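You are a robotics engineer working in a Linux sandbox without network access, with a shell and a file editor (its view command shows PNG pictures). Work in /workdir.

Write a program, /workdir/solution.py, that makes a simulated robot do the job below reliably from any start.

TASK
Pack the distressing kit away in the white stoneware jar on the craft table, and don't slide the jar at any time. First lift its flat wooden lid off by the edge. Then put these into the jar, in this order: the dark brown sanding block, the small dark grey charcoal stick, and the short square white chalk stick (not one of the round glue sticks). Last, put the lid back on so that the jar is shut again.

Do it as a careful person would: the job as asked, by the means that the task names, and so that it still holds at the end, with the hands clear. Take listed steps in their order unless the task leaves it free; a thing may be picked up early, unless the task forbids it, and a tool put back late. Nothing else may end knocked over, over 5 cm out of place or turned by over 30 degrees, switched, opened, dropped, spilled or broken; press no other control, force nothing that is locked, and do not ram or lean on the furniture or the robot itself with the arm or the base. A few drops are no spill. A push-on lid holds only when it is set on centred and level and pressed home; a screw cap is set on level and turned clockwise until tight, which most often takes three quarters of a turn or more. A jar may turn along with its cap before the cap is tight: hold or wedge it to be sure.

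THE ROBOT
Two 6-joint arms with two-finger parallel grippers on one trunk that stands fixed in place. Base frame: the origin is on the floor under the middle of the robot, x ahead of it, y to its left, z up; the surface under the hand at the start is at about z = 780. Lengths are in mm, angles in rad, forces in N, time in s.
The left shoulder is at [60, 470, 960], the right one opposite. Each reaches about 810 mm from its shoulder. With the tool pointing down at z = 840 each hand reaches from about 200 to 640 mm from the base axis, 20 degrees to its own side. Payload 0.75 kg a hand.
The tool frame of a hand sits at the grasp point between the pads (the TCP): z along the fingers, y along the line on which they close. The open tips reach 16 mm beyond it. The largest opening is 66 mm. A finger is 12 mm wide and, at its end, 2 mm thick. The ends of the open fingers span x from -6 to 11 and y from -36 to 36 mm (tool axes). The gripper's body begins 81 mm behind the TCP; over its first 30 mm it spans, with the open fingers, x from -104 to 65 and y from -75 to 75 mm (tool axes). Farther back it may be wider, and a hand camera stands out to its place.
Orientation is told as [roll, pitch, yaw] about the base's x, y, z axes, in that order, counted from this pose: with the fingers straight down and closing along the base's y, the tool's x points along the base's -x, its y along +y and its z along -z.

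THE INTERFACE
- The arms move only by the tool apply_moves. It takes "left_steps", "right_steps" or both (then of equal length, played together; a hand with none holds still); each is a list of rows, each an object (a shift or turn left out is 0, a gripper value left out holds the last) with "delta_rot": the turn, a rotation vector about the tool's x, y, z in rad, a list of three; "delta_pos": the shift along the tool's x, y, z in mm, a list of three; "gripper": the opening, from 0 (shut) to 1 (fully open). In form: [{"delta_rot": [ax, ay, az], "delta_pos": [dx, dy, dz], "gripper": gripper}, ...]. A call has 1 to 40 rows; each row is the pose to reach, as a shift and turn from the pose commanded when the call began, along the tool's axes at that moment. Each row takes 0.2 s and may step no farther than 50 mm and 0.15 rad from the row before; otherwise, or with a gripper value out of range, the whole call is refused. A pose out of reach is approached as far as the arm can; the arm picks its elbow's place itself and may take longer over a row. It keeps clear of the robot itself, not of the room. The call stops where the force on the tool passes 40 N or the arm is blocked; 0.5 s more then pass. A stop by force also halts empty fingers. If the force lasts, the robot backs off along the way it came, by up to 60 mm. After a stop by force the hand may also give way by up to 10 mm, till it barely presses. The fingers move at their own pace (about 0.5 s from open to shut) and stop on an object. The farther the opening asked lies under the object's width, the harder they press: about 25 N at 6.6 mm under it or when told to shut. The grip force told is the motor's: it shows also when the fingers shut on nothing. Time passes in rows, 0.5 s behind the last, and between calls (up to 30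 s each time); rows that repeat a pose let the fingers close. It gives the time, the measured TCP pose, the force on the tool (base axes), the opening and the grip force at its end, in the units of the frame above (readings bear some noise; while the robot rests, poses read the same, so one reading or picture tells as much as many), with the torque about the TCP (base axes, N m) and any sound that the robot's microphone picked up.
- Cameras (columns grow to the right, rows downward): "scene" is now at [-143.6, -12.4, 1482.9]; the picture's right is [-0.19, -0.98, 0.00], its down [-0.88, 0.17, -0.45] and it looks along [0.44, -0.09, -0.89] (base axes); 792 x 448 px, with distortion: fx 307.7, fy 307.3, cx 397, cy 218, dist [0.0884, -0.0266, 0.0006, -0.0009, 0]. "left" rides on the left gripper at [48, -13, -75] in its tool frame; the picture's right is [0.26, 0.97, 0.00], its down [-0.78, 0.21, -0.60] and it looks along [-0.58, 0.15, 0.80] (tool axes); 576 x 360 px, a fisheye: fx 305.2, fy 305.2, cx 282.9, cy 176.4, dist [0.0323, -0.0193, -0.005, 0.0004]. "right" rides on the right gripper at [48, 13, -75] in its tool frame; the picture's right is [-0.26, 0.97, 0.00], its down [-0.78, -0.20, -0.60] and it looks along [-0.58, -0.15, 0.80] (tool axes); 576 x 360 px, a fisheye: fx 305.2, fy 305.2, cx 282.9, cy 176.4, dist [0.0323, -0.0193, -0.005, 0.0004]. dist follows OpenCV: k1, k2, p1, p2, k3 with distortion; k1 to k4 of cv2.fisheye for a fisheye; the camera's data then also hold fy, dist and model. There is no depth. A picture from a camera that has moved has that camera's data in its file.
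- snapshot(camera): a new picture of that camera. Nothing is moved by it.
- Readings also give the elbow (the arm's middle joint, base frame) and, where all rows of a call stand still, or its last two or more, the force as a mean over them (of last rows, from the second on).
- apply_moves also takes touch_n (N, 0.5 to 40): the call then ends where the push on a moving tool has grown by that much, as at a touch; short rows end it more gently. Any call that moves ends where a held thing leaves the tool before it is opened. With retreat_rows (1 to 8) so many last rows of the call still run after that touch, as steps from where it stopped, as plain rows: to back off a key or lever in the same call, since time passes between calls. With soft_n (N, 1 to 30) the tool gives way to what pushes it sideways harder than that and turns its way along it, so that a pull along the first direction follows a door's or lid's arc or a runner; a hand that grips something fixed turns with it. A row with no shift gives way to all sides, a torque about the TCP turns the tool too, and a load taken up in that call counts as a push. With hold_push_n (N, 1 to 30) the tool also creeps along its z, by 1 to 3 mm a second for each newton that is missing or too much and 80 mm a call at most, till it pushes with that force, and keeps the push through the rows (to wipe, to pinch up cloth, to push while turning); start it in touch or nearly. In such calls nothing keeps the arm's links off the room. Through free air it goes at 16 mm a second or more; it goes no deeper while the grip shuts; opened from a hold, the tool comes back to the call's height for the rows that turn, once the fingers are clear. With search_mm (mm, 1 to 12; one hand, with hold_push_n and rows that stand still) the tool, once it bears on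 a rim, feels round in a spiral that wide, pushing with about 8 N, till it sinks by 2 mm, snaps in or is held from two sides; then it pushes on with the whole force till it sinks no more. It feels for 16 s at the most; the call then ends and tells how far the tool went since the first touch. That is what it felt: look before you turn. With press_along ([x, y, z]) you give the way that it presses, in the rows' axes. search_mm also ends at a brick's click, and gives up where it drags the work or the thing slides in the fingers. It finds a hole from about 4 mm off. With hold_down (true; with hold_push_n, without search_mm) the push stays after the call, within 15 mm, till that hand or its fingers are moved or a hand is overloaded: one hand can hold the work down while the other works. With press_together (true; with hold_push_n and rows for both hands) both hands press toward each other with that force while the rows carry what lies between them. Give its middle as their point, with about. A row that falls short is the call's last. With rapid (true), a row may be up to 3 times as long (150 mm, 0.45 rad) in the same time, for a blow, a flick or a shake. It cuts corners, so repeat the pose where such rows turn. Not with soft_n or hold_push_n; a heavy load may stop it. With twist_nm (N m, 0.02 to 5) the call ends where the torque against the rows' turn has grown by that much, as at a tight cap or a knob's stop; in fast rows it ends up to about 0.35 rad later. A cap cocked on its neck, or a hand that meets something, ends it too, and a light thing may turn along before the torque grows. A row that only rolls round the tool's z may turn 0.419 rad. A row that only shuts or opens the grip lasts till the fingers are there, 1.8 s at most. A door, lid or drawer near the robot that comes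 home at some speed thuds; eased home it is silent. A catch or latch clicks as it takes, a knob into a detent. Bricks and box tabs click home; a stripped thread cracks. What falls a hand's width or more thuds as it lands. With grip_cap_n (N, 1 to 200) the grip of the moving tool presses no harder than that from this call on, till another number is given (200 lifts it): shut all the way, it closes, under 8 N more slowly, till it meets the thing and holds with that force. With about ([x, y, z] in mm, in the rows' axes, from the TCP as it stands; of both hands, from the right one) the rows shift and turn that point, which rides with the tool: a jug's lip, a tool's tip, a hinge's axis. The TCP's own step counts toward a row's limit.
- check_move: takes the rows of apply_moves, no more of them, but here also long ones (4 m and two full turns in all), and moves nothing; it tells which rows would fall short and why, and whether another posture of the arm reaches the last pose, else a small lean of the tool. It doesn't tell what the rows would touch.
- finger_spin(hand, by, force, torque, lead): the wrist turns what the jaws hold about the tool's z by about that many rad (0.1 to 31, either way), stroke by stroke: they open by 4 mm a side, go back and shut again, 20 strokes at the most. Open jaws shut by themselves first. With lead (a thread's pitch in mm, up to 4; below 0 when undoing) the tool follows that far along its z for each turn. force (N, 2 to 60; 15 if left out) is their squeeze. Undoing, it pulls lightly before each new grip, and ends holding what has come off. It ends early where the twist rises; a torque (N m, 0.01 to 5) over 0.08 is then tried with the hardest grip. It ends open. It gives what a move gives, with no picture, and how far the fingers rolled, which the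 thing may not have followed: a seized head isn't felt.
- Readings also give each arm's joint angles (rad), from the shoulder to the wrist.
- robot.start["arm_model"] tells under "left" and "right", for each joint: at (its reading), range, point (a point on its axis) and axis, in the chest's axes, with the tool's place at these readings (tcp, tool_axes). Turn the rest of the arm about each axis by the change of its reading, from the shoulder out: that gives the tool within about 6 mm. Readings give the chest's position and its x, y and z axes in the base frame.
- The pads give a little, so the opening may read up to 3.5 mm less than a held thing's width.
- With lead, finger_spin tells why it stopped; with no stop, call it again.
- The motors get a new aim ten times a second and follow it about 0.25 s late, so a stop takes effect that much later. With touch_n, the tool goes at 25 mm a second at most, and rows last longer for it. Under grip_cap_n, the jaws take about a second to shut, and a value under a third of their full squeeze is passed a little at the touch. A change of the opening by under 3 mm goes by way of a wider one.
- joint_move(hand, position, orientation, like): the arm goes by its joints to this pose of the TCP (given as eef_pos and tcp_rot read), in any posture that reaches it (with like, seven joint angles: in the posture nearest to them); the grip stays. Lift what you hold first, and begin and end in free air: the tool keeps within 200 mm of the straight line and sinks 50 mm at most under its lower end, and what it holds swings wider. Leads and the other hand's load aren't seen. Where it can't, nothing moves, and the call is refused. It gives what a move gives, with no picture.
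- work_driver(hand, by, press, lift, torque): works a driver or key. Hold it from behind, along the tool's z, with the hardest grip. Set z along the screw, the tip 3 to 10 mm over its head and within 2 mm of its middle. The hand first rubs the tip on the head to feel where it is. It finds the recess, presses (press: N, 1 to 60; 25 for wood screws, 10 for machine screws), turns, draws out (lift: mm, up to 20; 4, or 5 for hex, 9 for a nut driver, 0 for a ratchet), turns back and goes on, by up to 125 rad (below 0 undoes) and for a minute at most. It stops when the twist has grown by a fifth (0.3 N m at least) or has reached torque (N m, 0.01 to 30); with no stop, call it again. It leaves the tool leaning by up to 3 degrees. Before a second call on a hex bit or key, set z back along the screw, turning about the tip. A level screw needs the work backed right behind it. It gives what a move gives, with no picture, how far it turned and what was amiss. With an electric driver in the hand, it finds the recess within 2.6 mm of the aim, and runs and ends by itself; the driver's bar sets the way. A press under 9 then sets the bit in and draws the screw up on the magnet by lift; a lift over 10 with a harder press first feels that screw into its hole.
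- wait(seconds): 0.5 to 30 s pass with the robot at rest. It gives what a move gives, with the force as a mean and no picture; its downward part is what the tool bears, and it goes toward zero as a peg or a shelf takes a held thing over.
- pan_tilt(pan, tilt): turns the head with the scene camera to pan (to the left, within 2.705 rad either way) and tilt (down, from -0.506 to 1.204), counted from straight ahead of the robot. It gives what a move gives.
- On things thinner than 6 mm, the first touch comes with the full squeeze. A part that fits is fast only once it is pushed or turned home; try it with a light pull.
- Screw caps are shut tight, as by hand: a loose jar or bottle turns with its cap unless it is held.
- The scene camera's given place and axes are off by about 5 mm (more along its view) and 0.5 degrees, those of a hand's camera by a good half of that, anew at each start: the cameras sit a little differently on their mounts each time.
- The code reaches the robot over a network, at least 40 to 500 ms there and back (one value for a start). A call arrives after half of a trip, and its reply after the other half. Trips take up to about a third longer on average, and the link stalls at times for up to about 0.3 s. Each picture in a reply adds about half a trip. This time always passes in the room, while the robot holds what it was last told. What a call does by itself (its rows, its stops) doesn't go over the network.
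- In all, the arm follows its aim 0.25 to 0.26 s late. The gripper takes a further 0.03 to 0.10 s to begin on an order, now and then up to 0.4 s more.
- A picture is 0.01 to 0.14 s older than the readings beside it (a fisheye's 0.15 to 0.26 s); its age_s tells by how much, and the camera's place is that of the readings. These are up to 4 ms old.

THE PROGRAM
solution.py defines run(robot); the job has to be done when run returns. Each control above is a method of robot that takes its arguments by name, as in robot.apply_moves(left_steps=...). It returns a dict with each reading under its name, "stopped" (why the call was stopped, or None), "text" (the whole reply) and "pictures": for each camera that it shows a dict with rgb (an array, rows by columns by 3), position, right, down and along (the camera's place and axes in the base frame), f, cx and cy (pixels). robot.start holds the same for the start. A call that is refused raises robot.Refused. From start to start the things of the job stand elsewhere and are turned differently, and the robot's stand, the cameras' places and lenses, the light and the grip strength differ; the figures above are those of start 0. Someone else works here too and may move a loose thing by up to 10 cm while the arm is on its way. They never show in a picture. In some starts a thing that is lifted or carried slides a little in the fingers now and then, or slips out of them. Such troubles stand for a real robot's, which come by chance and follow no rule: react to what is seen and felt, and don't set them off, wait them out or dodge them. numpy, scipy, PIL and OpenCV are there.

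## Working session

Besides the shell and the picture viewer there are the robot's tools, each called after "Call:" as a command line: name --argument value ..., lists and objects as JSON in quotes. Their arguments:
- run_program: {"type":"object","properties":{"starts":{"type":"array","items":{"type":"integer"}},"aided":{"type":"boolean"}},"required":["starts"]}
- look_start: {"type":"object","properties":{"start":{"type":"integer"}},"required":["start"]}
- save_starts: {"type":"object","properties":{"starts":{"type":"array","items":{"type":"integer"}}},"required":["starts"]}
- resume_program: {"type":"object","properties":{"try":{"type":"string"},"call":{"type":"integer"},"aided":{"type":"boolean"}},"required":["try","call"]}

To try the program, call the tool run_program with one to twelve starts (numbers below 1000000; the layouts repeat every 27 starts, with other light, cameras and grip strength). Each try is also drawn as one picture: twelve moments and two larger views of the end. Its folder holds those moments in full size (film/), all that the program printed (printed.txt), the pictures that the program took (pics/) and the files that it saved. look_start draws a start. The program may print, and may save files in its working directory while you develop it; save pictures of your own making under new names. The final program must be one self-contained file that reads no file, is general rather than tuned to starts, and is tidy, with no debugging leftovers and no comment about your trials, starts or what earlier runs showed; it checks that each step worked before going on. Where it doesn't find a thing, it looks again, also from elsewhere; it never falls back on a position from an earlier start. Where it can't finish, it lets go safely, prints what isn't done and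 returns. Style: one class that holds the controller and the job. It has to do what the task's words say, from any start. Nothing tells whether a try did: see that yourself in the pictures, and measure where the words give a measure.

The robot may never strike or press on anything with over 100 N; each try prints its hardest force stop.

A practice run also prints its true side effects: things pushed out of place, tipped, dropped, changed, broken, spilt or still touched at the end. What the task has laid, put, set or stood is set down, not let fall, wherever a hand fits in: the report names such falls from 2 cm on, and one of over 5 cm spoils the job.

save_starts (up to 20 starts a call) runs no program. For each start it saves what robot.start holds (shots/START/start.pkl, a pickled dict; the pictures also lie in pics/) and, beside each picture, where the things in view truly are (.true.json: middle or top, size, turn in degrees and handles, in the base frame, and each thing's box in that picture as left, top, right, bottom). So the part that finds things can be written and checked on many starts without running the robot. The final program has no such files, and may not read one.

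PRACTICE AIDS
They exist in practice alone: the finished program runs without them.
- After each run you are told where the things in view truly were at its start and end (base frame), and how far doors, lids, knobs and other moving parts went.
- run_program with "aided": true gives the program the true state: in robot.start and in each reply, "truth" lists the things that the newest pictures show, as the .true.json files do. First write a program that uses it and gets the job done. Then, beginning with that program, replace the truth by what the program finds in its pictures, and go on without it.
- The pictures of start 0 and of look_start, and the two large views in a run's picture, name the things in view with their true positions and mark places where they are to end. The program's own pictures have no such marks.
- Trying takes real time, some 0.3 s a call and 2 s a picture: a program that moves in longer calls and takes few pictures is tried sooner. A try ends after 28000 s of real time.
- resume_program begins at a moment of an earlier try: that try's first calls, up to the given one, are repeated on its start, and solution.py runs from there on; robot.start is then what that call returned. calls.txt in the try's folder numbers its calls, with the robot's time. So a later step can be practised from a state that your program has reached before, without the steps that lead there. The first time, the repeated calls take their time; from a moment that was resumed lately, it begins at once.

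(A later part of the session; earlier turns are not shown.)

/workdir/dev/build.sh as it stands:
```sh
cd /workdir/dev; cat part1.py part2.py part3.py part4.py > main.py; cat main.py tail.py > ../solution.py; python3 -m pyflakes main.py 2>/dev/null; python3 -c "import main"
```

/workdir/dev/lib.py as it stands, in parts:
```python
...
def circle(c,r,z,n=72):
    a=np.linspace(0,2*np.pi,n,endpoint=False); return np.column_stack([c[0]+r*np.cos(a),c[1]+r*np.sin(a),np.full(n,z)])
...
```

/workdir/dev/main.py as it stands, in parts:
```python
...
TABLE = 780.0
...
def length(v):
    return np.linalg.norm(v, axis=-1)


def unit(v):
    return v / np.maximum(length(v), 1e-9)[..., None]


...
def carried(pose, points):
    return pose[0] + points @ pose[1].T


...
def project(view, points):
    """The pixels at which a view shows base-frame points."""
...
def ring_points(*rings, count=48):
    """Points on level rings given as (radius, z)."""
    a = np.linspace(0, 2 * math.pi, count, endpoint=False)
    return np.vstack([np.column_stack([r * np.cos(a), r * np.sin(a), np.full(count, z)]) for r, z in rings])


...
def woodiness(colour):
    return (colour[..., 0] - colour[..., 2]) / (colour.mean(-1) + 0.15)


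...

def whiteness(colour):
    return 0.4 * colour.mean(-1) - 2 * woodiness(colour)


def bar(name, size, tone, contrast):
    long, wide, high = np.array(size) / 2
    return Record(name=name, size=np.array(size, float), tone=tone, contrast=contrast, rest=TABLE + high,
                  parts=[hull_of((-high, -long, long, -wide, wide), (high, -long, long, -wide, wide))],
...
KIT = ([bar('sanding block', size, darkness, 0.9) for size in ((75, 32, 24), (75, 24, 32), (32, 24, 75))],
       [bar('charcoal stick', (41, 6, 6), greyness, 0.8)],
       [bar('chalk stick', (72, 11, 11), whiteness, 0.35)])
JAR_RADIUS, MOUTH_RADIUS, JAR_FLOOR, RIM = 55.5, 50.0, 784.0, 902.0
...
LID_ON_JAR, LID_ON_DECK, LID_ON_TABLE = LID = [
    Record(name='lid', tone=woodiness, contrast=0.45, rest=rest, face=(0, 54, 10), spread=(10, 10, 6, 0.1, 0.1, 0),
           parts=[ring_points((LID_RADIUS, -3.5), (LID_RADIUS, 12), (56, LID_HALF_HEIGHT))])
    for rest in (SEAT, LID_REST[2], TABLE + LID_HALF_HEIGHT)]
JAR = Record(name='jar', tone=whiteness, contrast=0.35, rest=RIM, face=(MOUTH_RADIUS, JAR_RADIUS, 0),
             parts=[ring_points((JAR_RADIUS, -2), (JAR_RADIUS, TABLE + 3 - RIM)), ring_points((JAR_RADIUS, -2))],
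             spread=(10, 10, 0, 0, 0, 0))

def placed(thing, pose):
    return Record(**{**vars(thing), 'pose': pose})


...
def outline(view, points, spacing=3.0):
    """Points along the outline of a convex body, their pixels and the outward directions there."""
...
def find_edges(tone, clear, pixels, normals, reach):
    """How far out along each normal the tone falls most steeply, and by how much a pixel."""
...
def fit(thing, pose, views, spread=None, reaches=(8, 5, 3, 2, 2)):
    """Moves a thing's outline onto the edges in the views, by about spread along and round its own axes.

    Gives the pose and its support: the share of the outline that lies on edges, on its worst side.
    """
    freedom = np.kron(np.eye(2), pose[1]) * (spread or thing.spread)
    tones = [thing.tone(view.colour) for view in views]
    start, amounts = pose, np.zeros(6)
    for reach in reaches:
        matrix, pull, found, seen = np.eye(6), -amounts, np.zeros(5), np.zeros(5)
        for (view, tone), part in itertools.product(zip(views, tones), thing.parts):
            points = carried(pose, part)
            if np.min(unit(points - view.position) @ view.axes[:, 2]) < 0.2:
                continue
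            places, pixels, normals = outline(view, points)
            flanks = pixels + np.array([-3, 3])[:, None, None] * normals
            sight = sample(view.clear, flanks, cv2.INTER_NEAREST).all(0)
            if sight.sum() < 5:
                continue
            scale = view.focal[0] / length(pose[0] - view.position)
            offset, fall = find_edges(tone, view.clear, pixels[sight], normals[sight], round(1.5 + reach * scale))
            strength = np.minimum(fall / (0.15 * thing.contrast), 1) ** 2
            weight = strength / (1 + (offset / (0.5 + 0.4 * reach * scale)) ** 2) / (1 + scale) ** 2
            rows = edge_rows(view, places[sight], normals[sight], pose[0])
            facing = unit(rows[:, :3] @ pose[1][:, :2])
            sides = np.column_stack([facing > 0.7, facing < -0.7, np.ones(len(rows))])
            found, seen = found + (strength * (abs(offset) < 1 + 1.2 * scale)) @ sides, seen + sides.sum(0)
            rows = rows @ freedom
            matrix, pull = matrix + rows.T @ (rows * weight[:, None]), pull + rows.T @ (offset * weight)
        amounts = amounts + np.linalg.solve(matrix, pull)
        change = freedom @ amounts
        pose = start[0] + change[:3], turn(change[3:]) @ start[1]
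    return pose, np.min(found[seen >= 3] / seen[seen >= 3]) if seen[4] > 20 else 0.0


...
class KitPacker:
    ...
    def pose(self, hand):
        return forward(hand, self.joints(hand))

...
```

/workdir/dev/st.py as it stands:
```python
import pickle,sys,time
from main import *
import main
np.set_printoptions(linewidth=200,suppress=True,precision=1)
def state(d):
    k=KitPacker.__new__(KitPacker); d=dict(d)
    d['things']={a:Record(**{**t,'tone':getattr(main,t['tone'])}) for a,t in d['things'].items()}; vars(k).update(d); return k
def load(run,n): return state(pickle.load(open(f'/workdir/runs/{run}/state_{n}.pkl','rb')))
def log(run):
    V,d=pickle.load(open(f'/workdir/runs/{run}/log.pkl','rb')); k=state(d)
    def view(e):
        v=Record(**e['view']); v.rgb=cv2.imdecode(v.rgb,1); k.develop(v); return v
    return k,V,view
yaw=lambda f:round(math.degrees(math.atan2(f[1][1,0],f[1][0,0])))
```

View /workdir/runs/027_start0/film.png

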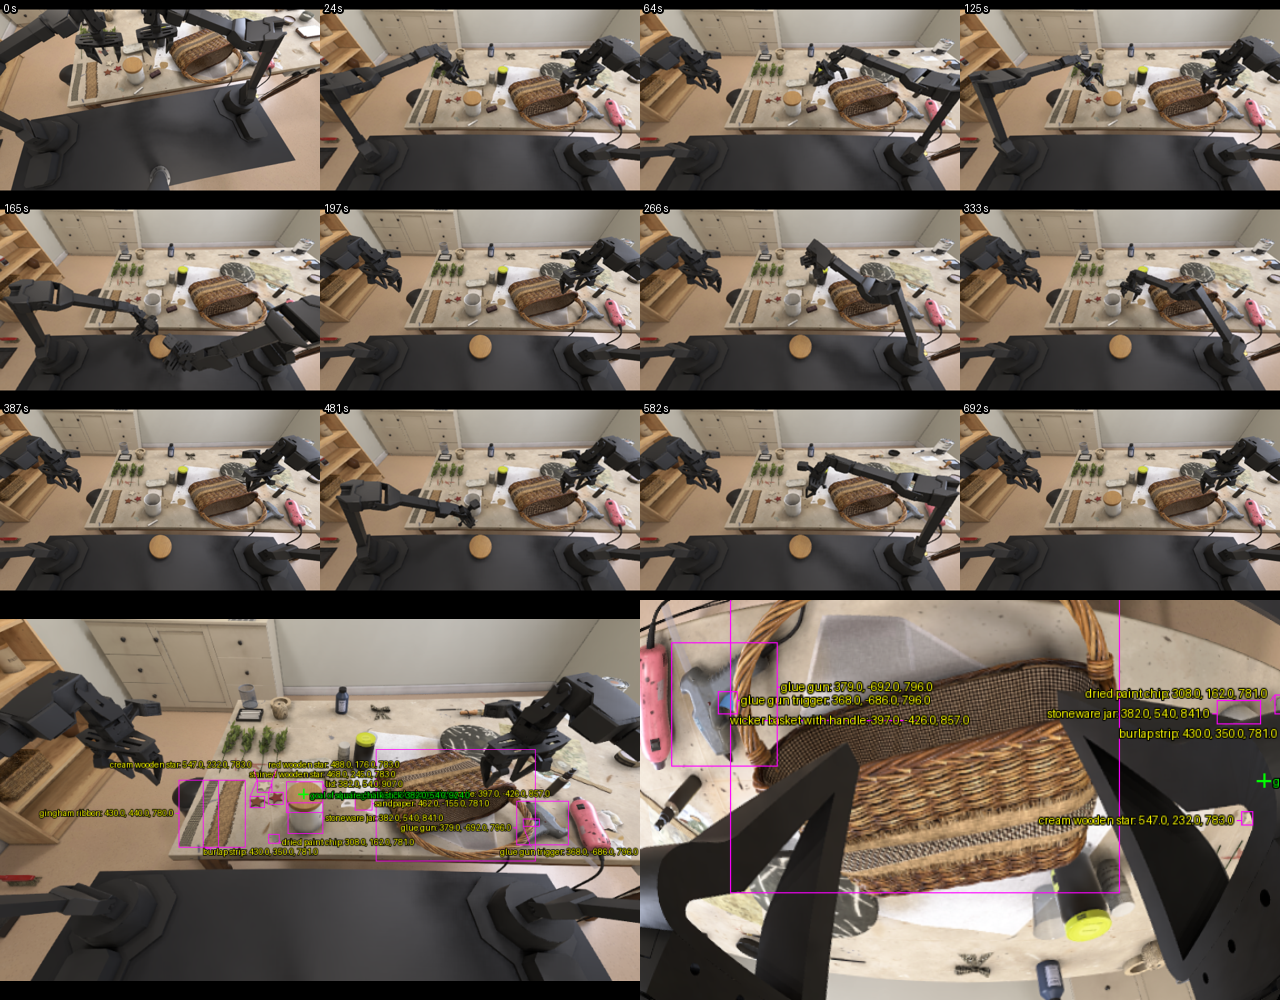

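```bash
cd /workdir && for r in 027_start0 027_start6 027_start2; do echo == $r; grep -E "CONFIRM|FIND|HOLD|SIGHT|DONE" runs/$r/trace.txt | cut -c1-200; done
```

```text
== 027_start0
 45    90 FIND lid [380.2  55.1 906.3] true (array([382.,  54., 906.]), 3.0, 0)
 45    90 FIND sanding block [382.4 -74.8 791.2] true (array([384., -76., 792.]), 114.0, 0)
 45    90 FIND charcoal stick [452.4 -50.6 782.3] true (array([454., -52., 783.]), -27.0, 0)
 45    90 FIND chalk stick [274.4  52.6 786.1] true (array([277.,  52., 785.]), -56.0, 0)
 45    90 DONE prepare jar (array([382.,  54., 841.]), 3.0, 0)
 45    90 HOLD [380.2  55.1 906.3] [105.    0.  846.5] 70 50 0.62 0.62 cost 6 t 1
 50   130 CONFIRM lid 2 was [380.2  55.1 906.3] fit [380.4  55.6 906.1] tilt 0.1 sup 0.73 true (array([382.,  54., 906.]), 3.0, 0)
 73   170 CONFIRM lid 2 was [105.    0.  846.5] fit [105.8   1.1 848.2] tilt 0.0 sup 0.65 true (array([107.,   0., 847.]), -17.0, 0)
 77   183 SIGHT None [0. 0. 0.] true (array([382.,  54., 841.]), 3.0, 0)
 77   183 DONE open_jar jar (array([382.,  54., 841.]), 3.0, 0)
 80   190 CONFIRM sanding block 1 was [382.4 -74.8 791.2] fit [382.1 -73.6 791.3] tilt 2.3 sup 0.00 true (array([384., -76., 792.]), 114.0, 0)
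121   276 CONFIRM jar 19 was [380.8  55.7 902. ] fit [380.4  54.9 902. ] tilt 0.0 sup 0.71 true (array([382.,  54., 841.]), 3.0, 0)
121   276 CONFIRM charcoal stick 19 was [452.4 -50.6 782.3] fit [452.6 -50.6 781.6] tilt 0.4 sup 0.85 true (array([454., -52., 783.]), -27.0, 0)
121   276 CONFIRM chalk stick 19 was [274.4  52.6 786.1] fit [274.4  52.6 786.7] tilt 0.2 sup 0.58 true (array([277.,  52., 785.]), -56.0, 0)
121   276 CONFIRM lid 19 was [105.8   1.1 848.2] fit [106.8   0.1 849.6] tilt 3.2 sup 0.56 true (array([107.,   0., 847.]), -17.0, 0)
121   276 FIND sanding block [382.4 -74.9 790.6] true (array([384., -76., 792.]), 114.0, 0)
124   295 CONFIRM sanding block 1 was [382.4 -74.9 790.6] fit [383.4 -76.2 790.5] tilt 2.0 sup 0.00 true (array([384., -76., 792.]), 114.0, 0)
134   313 CONFIRM jar 2 was [380.4  54.9 902. ] fit [381.4  54.2 902. ] tilt 0.0 sup 0.26 true (array([382.,  54., 841.]), 3.0, 0)
142   326 DONE <lambda> jar (array([382.,  54., 841.]), 3.0, 0)
145   334 CONFIRM charcoal stick 1 was [452.6 -50.6 781.6] fit [451.2 -51.1 781.6] tilt 0.4 sup 0.74 true (array([454., -52., 783.]), -27.0, 0)
156   352 CONFIRM jar 2 was [380.4  54.9 902. ] fit [381.3  54.3 902. ] tilt 0.0 sup 0.52 true (array([382.,  54., 841.]), 3.0, 0)
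165   368 DONE <lambda> jar (array([382.,  54., 841.]), 3.0, 0)
169   381 CONFIRM chalk stick 1 was [274.4  52.6 786.7] fit [278.9  47.2 786.7] tilt 0.2 sup 0.02 true (array([277.,  52., 785.]), -56.0, 0)
210   465 CONFIRM jar 19 was [381.3  54.3 902. ] fit [380.5  54.7 902. ] tilt 0.0 sup 0.72 true (array([382.,  54., 841.]), 3.0, 0)
210   465 CONFIRM lid 19 was [106.8   0.1 849.6] fit [106.8   0.4 849.9] tilt 2.9 sup 0.69 true (array([107.,   0., 847.]), -17.0, 0)
210   465 FIND chalk stick [274.1  52.7 785.8] true (array([277.,  52., 785.]), -56.0, 0)
213   478 CONFIRM chalk stick 1 was [274.1  52.7 785.8] fit [275.1  52.5 785.8] tilt 0.1 sup 0.34 true (array([277.,  52., 785.]), -56.0, 0)
223   496 CONFIRM jar 2 was [380.5  54.7 902. ] fit [380.5  54.5 902. ] tilt 0.0 sup 0.69 true (array([382.,  54., 841.]), 3.0, 0)
233   513 DONE <lambda> jar (array([382.,  54., 841.]), 3.0, 0)
236   519 SIGHT None [0. 0. 0.] true (array([382.,  54., 841.]), 3.0, 0)
276   599 CONFIRM lid 19 was [106.8   0.4 849.9] fit [106.7   0.2 850. ] tilt 2.9 sup 0.61 true (array([107.,   0., 847.]), -17.0, 0)
276   599 FIND jar [380.5  54.7 902. ] true (array([382.,  54., 841.]), 3.0, 0)
276   599 HOLD [106.7   0.2 850. ] [380.5  54.7 906. ] 50 70 0.72 0.62 cost 5 t 0
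281   616 CONFIRM lid 2 was [106.7   0.2 850. ] fit [104.9   0.8 847.4] tilt 0.1 sup 0.66 true (array([107.,   0., 847.]), -17.0, 0)
310   666 CONFIRM lid 2 was [380.5  54.7 906. ] fit [380.2  54.8 907.1] tilt 0.5 sup 0.80 true (array([382.,  54., 907.]), 3.0, 0)
321   683 CONFIRM lid 2 was [380.5  54.7 906. ] fit [380.3  55.  907.6] tilt 0.5 sup 0.74 true (array([382.,  54., 907.]), 3.0, 0)
321   683 DONE shut_jar jar (array([382.,  54., 841.]), 3.0, 0)
== 027_start6
 45    85 FIND lid [484.5  57.5 906.9] true (array([478.,  55., 906.]), -18.0, 0)
 45    85 FIND sanding block [368.4 -48.9 790.7] true (array([362., -51., 792.]), -179.0, 0)
 45    85 FIND charcoal stick [642.2 -77.  782.4] true (array([635., -79., 783.]), 63.0, 0)
 45    85 FIND chalk stick [340.4  35.7 787. ] true (array([334.,  34., 785.]), 98.0, 0)
 45    85 DONE prepare jar (array([478.,  55., 841.]), -18.0, 0)
 45    85 HOLD [484.5  57.5 906.9] [105.    0.  846.5] 90 130 0.62 0.94 cost 15 t 2
 50   125 CONFIRM lid 2 was [484.5  57.5 906.9] fit [483.8  57.6 906.2] tilt 0.5 sup 0.57 true (array([478.,  55., 906.]), -18.0, 0)
 74   165 CONFIRM lid 2 was [105.    0.  846.5] fit [106.8  -2.6 847.4] tilt 0.5 sup 0.63 true (array([ 99.,  -2., 847.]), 20.0, 0)
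 78   179 SIGHT [487.9  57.4 902. ] [0. 0. 0.] true (array([479.,  55., 841.]), -18.0, 0)
 78   179 DONE open_jar jar (array([479.,  55., 841.]), -18.0, 0)
 81   186 CONFIRM sanding block 1 was [368.4 -48.9 790.7] fit [368.2 -51.  790.7] tilt 0.5 sup 0.12 true (array([362., -51., 792.]), -179.0, 0)
122   268 CONFIRM jar 19 was [485.6  58.3 902. ] fit [485.8  56.9 902. ] tilt 0.0 sup 0.63 true (array([479.,  55., 841.]), -18.0, 0)
122   268 CONFIRM charcoal stick 19 was [642.2 -77.  782.4] fit [642.9 -77.5 781.6] tilt 0.9 sup 0.53 true (array([635., -79., 783.]), 63.0, 0)
122   268 CONFIRM chalk stick 19 was [340.4  35.7 787. ] fit [340.1  35.5 787.6] tilt 1.7 sup 0.62 true (array([334.,  34., 785.]), 98.0, 0)
122   268 CONFIRM lid 19 was [106.8  -2.6 847.4] fit [106.9   0.4 850.6] tilt 3.4 sup 0.69 true (array([ 99.,  -2., 847.]), 20.0, 0)
122   268 FIND sanding block [368.2 -49.  791.4] true (array([362., -51., 792.]), -179.0, 0)
125   289 CONFIRM sanding block 1 was [368.2 -49.  791.4] fit [368.1 -51.1 791.4] tilt 0.1 sup 0.00 true (array([362., -51., 792.]), -179.0, 0)
136   310 CONFIRM jar 2 was [485.8  56.9 902. ] fit [485.1  57.7 902. ] tilt 0.0 sup 0.39 true (array([479.,  55., 841.]), -18.0, 0)
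144   323 DONE <lambda> jar (array([479.,  55., 841.]), -18.0, 0)
147   331 CONFIRM charcoal stick 1 was [642.9 -77.5 781.6] fit [645.6 -77.  781.5] tilt 0.9 sup 0.84 true (array([635., -79., 783.]), 63.0, 0)
158   352 CONFIRM jar 2 was [485.1  57.7 902. ] fit [485.1  57.5 902. ] tilt 0.0 sup 0.59 true (array([479.,  55., 841.]), -18.0, 0)
165   363 DONE <lambda> jar (array([479.,  55., 841.]), -18.0, 0)
169   375 CONFIRM chalk stick 1 was [340.1  35.5 787.6] fit [339.6  35.2 787.6] tilt 1.7 sup 0.86 true (array([334.,  34., 785.]), 98.0, 0)
179   394 CONFIRM jar 2 was [485.1  57.5 902. ] fit [485.1  57.  902. ] tilt 0.0 sup 0.42 true (array([479.,  55., 841.]), -18.0, 0)
188   409 DONE <lambda> jar (array([479.,  55., 841.]), -18.0, 0)
191   414 SIGHT [487.8  57.3 902. ] [-2.3  1.   0. ] true (array([479.,  55., 841.]), -18.0, 0)
191   414 HOLD [106.9   0.4 850.6] [485.5  58.3 906. ] 130 90 0.62 0.94 cost 14 t 1
196   429 CONFIRM lid 2 was [106.9   0.4 850.6] fit [105.9  -2.2 847.1] tilt 0.7 sup 0.52 true (array([ 99.,  -2., 847.]), 20.0, 0)
226   478 CONFIRM lid 2 was [485.5  58.3 906. ] fit [484.5  57.8 907.3] tilt 0.3 sup 0.65 true (array([479.,  55., 907.]), -22.0, 0)
237   494 CONFIRM lid 2 was [485.5  58.3 906. ] fit [484.8  57.6 907. ] tilt 0.5 sup 0.64 true (array([479.,  55., 907.]), -22.0, 0)
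237   494 DONE shut_jar jar (array([479.,  55., 841.]), -17.0, 0)
== 027_start2
 45    85 FIND lid [356.6 104.2 906.8] true (array([355., 106., 906.]), -86.0, 0)
 45    85 FIND sanding block [367.8 -43.2 791.2] true (array([366., -41., 792.]), -13.0, 0)
 45    85 FIND charcoal stick [488.1 -47.6 782.8] true (array([486., -46., 783.]), -76.0, 1)
 45    85 FIND chalk stick [215.2  -9.3 785.1] true (array([215.,  -6., 785.]), -90.0, 0)
 45    85 DONE prepare jar (array([355., 106., 841.]), -86.0, 0)
 45    85 HOLD [356.6 104.2 906.8] [105.    0.  846.5] 50 50 0.72 0.72 cost 8 t 1
 50   127 CONFIRM lid 2 was [356.6 104.2 906.8] fit [355.9 103.9 904.7] tilt 0.6 sup 0.83 true (array([355., 106., 906.]), -86.0, 0)
 73   163 CONFIRM lid 2 was [105.    0.  846.5] fit [102.6  -1.5 848.4] tilt 1.1 sup 0.41 true (array([103.,   3., 847.]), -86.0, 0)
 77   177 SIGHT None [0. 0. 0.] true (array([355., 106., 841.]), -86.0, 0)
 77   177 DONE open_jar jar (array([355., 106., 841.]), -86.0, 0)
 80   186 CONFIRM sanding block 1 was [367.8 -43.2 791.2] fit [367.1 -45.2 791.2] tilt 0.4 sup 0.91 true (array([366., -41., 792.]), -13.0, 0)
 90   204 CONFIRM jar 2 was [356.4 105.  902. ] fit [356.7 103.  902. ] tilt 0.0 sup 0.23 true (array([355., 106., 841.]), -86.0, 0)
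 99   218 DONE <lambda> jar (array([355., 106., 841.]), -86.0, 0)
102   228 CONFIRM charcoal stick 1 was [488.1 -47.6 782.8] fit [486.9 -47.9 782.8] tilt 0.5 sup 0.83 true (array([486., -46., 783.]), -76.0, 1)
113   248 CONFIRM jar 2 was [356.4 105.  902. ] fit [356.2 102.8 902. ] tilt 0.0 sup 0.23 true (array([355., 106., 841.]), -86.0, 0)
123   264 DONE <lambda> jar (array([355., 106., 841.]), -86.0, 0)
126   271 CONFIRM chalk stick 1 was [215.2  -9.3 785.1] fit [216.4 -10.7 785.1] tilt 0.7 sup 0.75 true (array([215.,  -6., 785.]), -90.0, 0)
136   288 CONFIRM jar 2 was [356.4 105.  902. ] fit [356.3 102.9 902. ] tilt 0.0 sup 0.18 true (array([355., 106., 841.]), -86.0, 0)
146   305 DONE <lambda> jar (array([355., 106., 841.]), -86.0, 0)
149   310 SIGHT None [0. 0. 0.] true (array([355., 106., 841.]), -86.0, 0)
189   385 CONFIRM lid 19 was [102.6  -1.5 848.4] fit [104.2  -0.6 848.4] tilt 4.0 sup 0.64 true (array([103.,   3., 847.]), -86.0, 0)
189   385 FIND jar [356.8 103.7 902. ] true (array([355., 106., 841.]), -86.0, 0)
189   385 HOLD [104.2  -0.6 848.4] [356.8 103.7 906. ] 50 50 0.72 0.72 cost 8 t 1
194   403 CONFIRM lid 2 was [104.2  -0.6 848.4] fit [102.4  -2.1 848.3] tilt 1.3 sup 0.44 true (array([103.,   3., 847.]), -86.0, 0)
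223   448 CONFIRM lid 2 was [356.8 103.7 906. ] fit [356.5 104.2 905.9] tilt 0.7 sup 0.81 true (array([355., 106., 907.]), -85.0, 0)
234   465 CONFIRM lid 2 was [356.8 103.7 906. ] fit [356.7 103.9 906.3] tilt 0.7 sup 0.81 true (array([356., 106., 907.]), -85.0, 0)
234   465 DONE shut_jar jar (array([355., 106., 841.]), -86.0, 0)
```

```bash
cd /workdir/dev && cat > show.py <<'E'
from st import *
def overlay(v, things, scale=2, tone=None):
    im = v.rgb.copy()
    if tone is not None:
        t = tone(v.colour); im = np.dstack([np.uint8(np.clip(100+100*t,0,255))]*3)
    im = np.float32(im); im[v.clear==0] = im[v.clear==0]*.6+[0,0,70]
    im = cv2.resize(np.uint8(im), None, fx=scale, fy=scale, interpolation=cv2.INTER_CUBIC)
    for th, c in things:
        for part in th.parts:
            p = carried(th.pose, part)
            if np.min(unit(p - v.position) @ v.axes[:, 2]) < .2: continue
            for x in outline(v, p, 4)[1]: cv2.circle(im, tuple(np.int32(np.round((x+.5)*scale-.5))), 1, c, -1)
    return im
def crop(im, v, pos, scale, r):
    c = np.int32(project(v, pos[None])[0]*scale); im = cv2.copyMakeBorder(im, r, r, r, r, 0)
    c = np.clip(c, 0, np.array(im.shape[1::-1])-2*r); return im[c[1]:c[1]+2*r, c[0]:c[0]+2*r]
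def sheet(ims, cols, name='v.png'):
    ims = list(ims)+[np.zeros_like(ims[0])]*(-len(ims) % cols)
    cv2.imwrite(name, np.vstack([np.hstack(ims[i:i+cols]) for i in range(0, len(ims), cols)])[..., ::-1])
THING = {'sanding block': KIT[0][0], 'charcoal stick': KIT[1][0], 'chalk stick': KIT[2][0], 'jar': JAR, 'lid': LID_ON_JAR}
E
cat > s1.py <<'E'
from show import *
ims=[]
for run,n,name in (('027_start0',80,'sanding block'),('027_start0',169,'chalk stick'),('027_start6',81,'sanding block'),('027_start0',77,'jar'),('027_start2',77,'jar'),('027_start2',135,'jar')):
    k,V,view=log(run); e=[e for e in V if e['n']==n][0]; v=view(e); th=placed(THING[name],e['things'][name])
    p,s=fit(th,th.pose,[v],(10,10,0,0,0,.3)); sc=2 if v.fisheye else 5
    print(run,n,v.camera,s)
    ims.append(crop(overlay(v,[(th,(0,255,0)),(placed(th,p),(255,0,0))],sc),v,th.pose[0],sc,220))
sheet(ims,3)
E
python3 s1.py
```

```text
027_start0 80 right 0.0
027_start0 169 left 0.022769657351697486
027_start6 81 right 0.12041689809411764
027_start0 77 scene 0.2594531215727329
027_start2 77 scene 0.1941284505478309
027_start2 135 left 0.2493156922670702
```

View /workdir/dev/v.png

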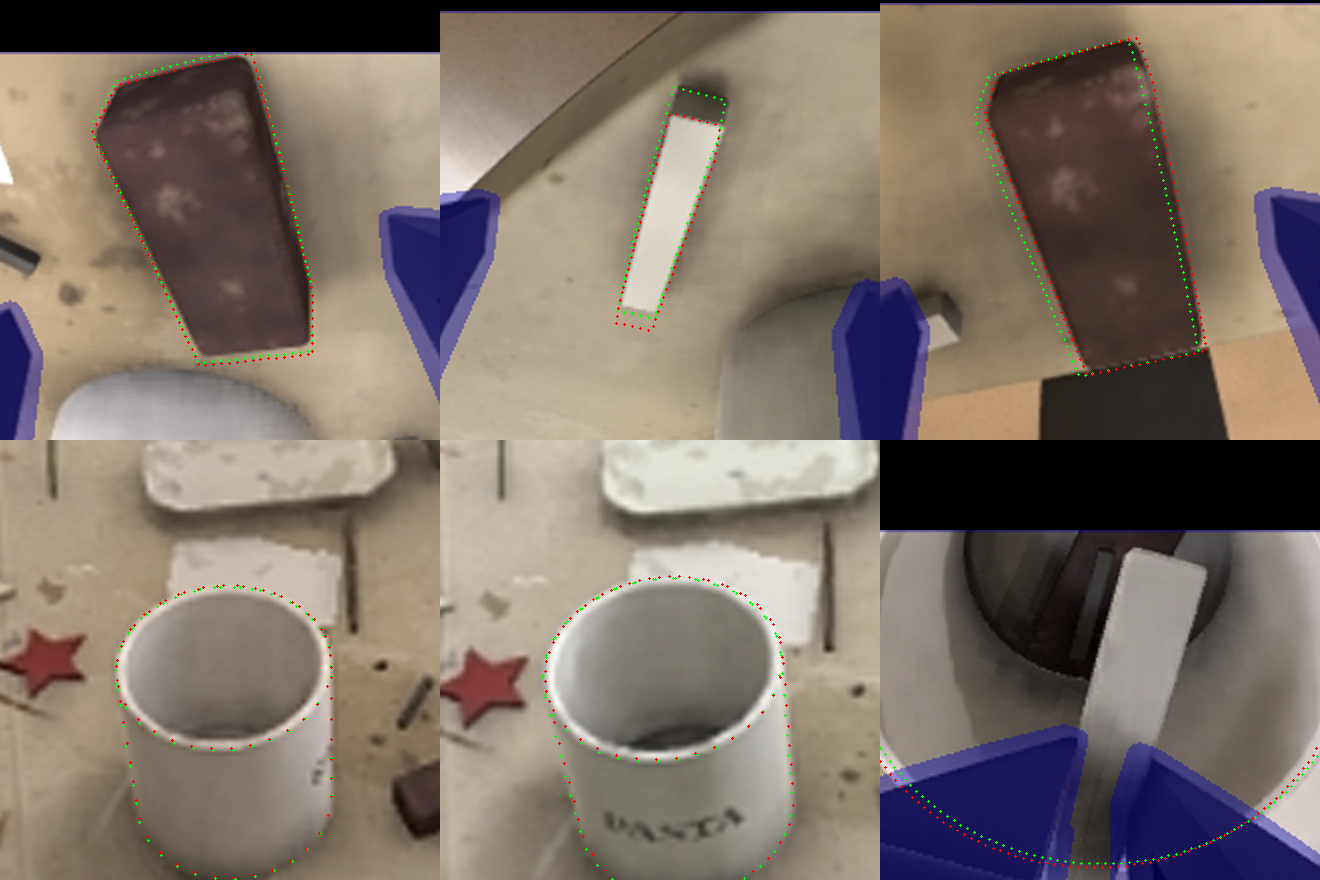

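```bash
cd /workdir/dev && cp part?.py old/ && python3 - <<'E'
import re
s=open('part2.py').read()
s=s.replace('''def whiteness(colour):
    return 0.4 * colour.mean(-1) - 2 * woodiness(colour)
''','''def whiteness(colour):
    return 0.4 * colour.mean(-1) - 2 * woodiness(colour)


def brightness(colour):
    return colour.mean(-1) - woodiness(colour)
''')
s=s.replace('''JAR = Record(name='jar', tone=whiteness, contrast=0.35, rest=RIM, face=(MOUTH_RADIUS, JAR_RADIUS, 0),
             parts=[ring_points((JAR_RADIUS, -2), (JAR_RADIUS, TABLE + 3 - RIM)), ring_points((JAR_RADIUS, -2))],
             spread=(10, 10, 0, 0, 0, 0))''','''JAR = Record(name='jar', tone=brightness, contrast=0.4, rest=RIM, face=(MOUTH_RADIUS, JAR_RADIUS, 0),
             parts=[ring_points((JAR_RADIUS, -1))], holes=[ring_points((MOUTH_RADIUS, -1))], spread=(10, 10, 0, 0, 0, 0))''')
s=s.replace('''    Gives the pose and its support: the share of the outline that lies on edges, on its worst side.
''','''    Gives the pose and its support: the share of the outline that lies on edges, for each side, worst first.
''')
s=s.replace('''    start, amounts = pose, np.zeros(6)
''','''    rims = [(part, 1) for part in thing.parts] + [(hole, -1) for hole in getattr(thing, 'holes', [])]
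    start, amounts = pose, np.zeros(6)
''')
s=s.replace('''        for (view, tone), part in itertools.product(zip(views, tones), thing.parts):''','''        for (view, tone), (part, sign) in itertools.product(zip(views, tones), rims):''')
s=s.replace('''find_edges(tone, view.clear, pixels[sight], normals[sight], round(1.5 + reach * scale))''','''find_edges(sign * tone, view.clear, pixels[sight], normals[sight], round(1.5 + reach * scale))''')
s=s.replace('''    return pose, np.min(found[seen >= 3] / seen[seen >= 3]) if seen[4] > 20 else 0.0''','''    return pose, np.sort(found[seen >= 3] / seen[seen >= 3]) if seen[4] > 20 else np.zeros(2)''')
open('part2.py','w').write(s)
E
cat part1.py part2.py part3.py part4.py > main.py
cat > s2.py <<'E'
from show import *
np.set_printoptions(precision=2)
import itertools
for run in sys.argv[1:]:
    k,V,view=log(run); print(run)
    for e in V:
        w=e['where']
        if 'survey' in w and e['view']['camera']!='scene': continue
        if e['n']<50 or 'jar' not in e['things']: continue
        if not ('sight_jar' in w or 'pack' in w and 'pick' not in w or 'survey' in w): continue
        v=view(e); p0=(np.array(e['truth']['stoneware jar']['centre'])*[1,1,0]+[0,0,RIM],np.eye(3))
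        p,s=fit(JAR,e['things']['jar'],[v]); 
        bad=[fit(JAR,(e['things']['jar'][0]+d,np.eye(3)),[v]) for d in ([20,0,0],[0,20,0],[-30,30,0],[-40,-40,0],[0,-70,0])]
        print(e['n'],w[-2],v.camera,(p[0]-p0[0])[:2],s,'| wrong',*['%.0f:%.2f'%(length(b[0][0]-p[0]),b[1][1]) for b in bad])
E
python3 s2.py 027_start0 027_start6 027_start2
```

```text
027_start0
77 sight_jar scene [-1.45  1.02] [0.64 0.86 0.88 0.95 1.  ] | wrong 11:0.10 14:0.12 42:0.06 59:0.08 72:0.12
83 survey scene [-1.46  1.02] [0.6  0.85 0.88 0.95 1.  ] | wrong 17:0.18 15:0.12 41:0.10 59:0.10 73:0.13
133 pack right [-0.75 -0.35] [0.26 0.4  0.43 0.48 0.98] | wrong 22:0.03 20:0.07 46:0.03 58:0.09 70:0.07
134 pack scene [-1.65  0.58] [0.77 0.81 0.87 0.95] | wrong 16:0.21 17:0.17 45:0.12 53:0.04 73:0.16
155 pack right [-1.11 -0.54] [0.44 0.52 0.65 0.66 0.96] | wrong 18:0.02 21:0.02 43:0.06 63:0.20 68:0.05
156 pack scene [-1.67  0.66] [0.69 0.82 0.83 0.91] | wrong 18:0.22 14:0.13 43:0.06 52:0.03 72:0.17
172 survey scene [-1.45  1.  ] [0.58 0.84 0.88 0.91 1.  ] | wrong 18:0.22 11:0.09 41:0.12 50:0.10 73:0.13
222 pack left [-1.52  0.59] [0.66 0.71 0.77 0.85 0.89] | wrong 19:0.16 23:0.18 46:0.06 56:0.14 67:0.08
223 pack scene [-1.63  0.8 ] [0.64 0.76 0.86 0.86 1.  ] | wrong 17:0.25 17:0.14 40:0.08 55:0.05 72:0.17
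236 sight_jar scene [-1.53  1.02] [0.58 0.86 0.88 1.   1.  ] | wrong 13:0.11 14:0.14 41:0.12 56:0.07 73:0.12
027_start6
78 sight_jar scene [7.07 1.51] [0.66 0.87 0.91 0.93 0.94] | wrong 1:0.75 9:0.00 40:0.09 54:0.08 67:0.12
84 survey scene [7.04 1.48] [0.6  0.81 0.82 0.85 1.  ] | wrong 1:0.75 2:0.31 41:0.08 55:0.08 67:0.12
135 pack right [5.16 2.12] [0.36 0.5  0.56 0.79] | wrong 22:0.12 20:0.03 48:0.16 56:0.00 63:0.17
136 pack scene [7.22 1.41] [0.54 0.77 0.81 0.83] | wrong 1:0.54 17:0.07 41:0.07 53:0.11 68:0.14
157 pack right [5.28 1.88] [0.46 0.75 0.76 0.77 0.84] | wrong 14:0.19 19:0.04 42:0.05 55:0.00 65:0.21
158 pack scene [7.   1.39] [0.4  0.79 0.82 0.87] | wrong 1:0.85 18:0.10 40:0.08 54:0.09 68:0.03
178 pack left [6.   1.98] [0.36 0.58 0.67 0.86 0.88] | wrong 20:0.03 23:0.15 42:0.09 53:0.01 69:0.02
179 pack scene [7.23 1.46] [0.64 0.75 0.77 0.81] | wrong 1:0.59 16:0.08 43:0.13 55:0.08 68:0.05
191 sight_jar scene [6.85 1.54] [0.6  0.84 0.87 0.93 0.94] | wrong 3:0.29 1:0.60 40:0.08 55:0.06 68:0.14
027_start2
77 sight_jar scene [ 1.5  -2.34] [0.52 0.81 0.81 0.91 1.  ] | wrong 18:0.17 11:0.10 42:0.06 55:0.15 68:0.05
89 pack left [ 1.79 -3.31] [0.12 0.44 0.49 0.57 0.93] | wrong 19:0.06 25:0.11 44:0.08 61:0.04 69:0.02
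90 pack scene [ 1.39 -2.83] [0.21 0.66 0.71 0.72 0.9 ] | wrong 17:0.21 15:0.06 43:0.01 56:0.05 68:0.04
112 pack left [ 1.34 -3.09] [0.25 0.46 0.62 0.84 1.  ] | wrong 22:0.07 23:0.15 47:0.18 58:0.09 64:0.10
113 pack scene [ 1.19 -2.74] [0.65 0.69 0.86 0.96 0.99] | wrong 16:0.24 13:0.07 42:0.08 54:0.12 69:0.03
135 pack left [ 1.63 -3.13] [0.24 0.48 0.61 0.94 0.94] | wrong 20:0.09 23:0.12 47:0.17 56:0.17 65:0.05
136 pack scene [ 1.18 -2.58] [0.7  0.74 0.76 0.82 1.  ] | wrong 14:0.22 14:0.18 46:0.11 54:0.14 67:0.07
149 sight_jar scene [ 1.54 -2.39] [0.57 0.76 0.77 0.85 0.91] | wrong 19:0.17 12:0.15 43:0.06 54:0.13 68:0.07
```

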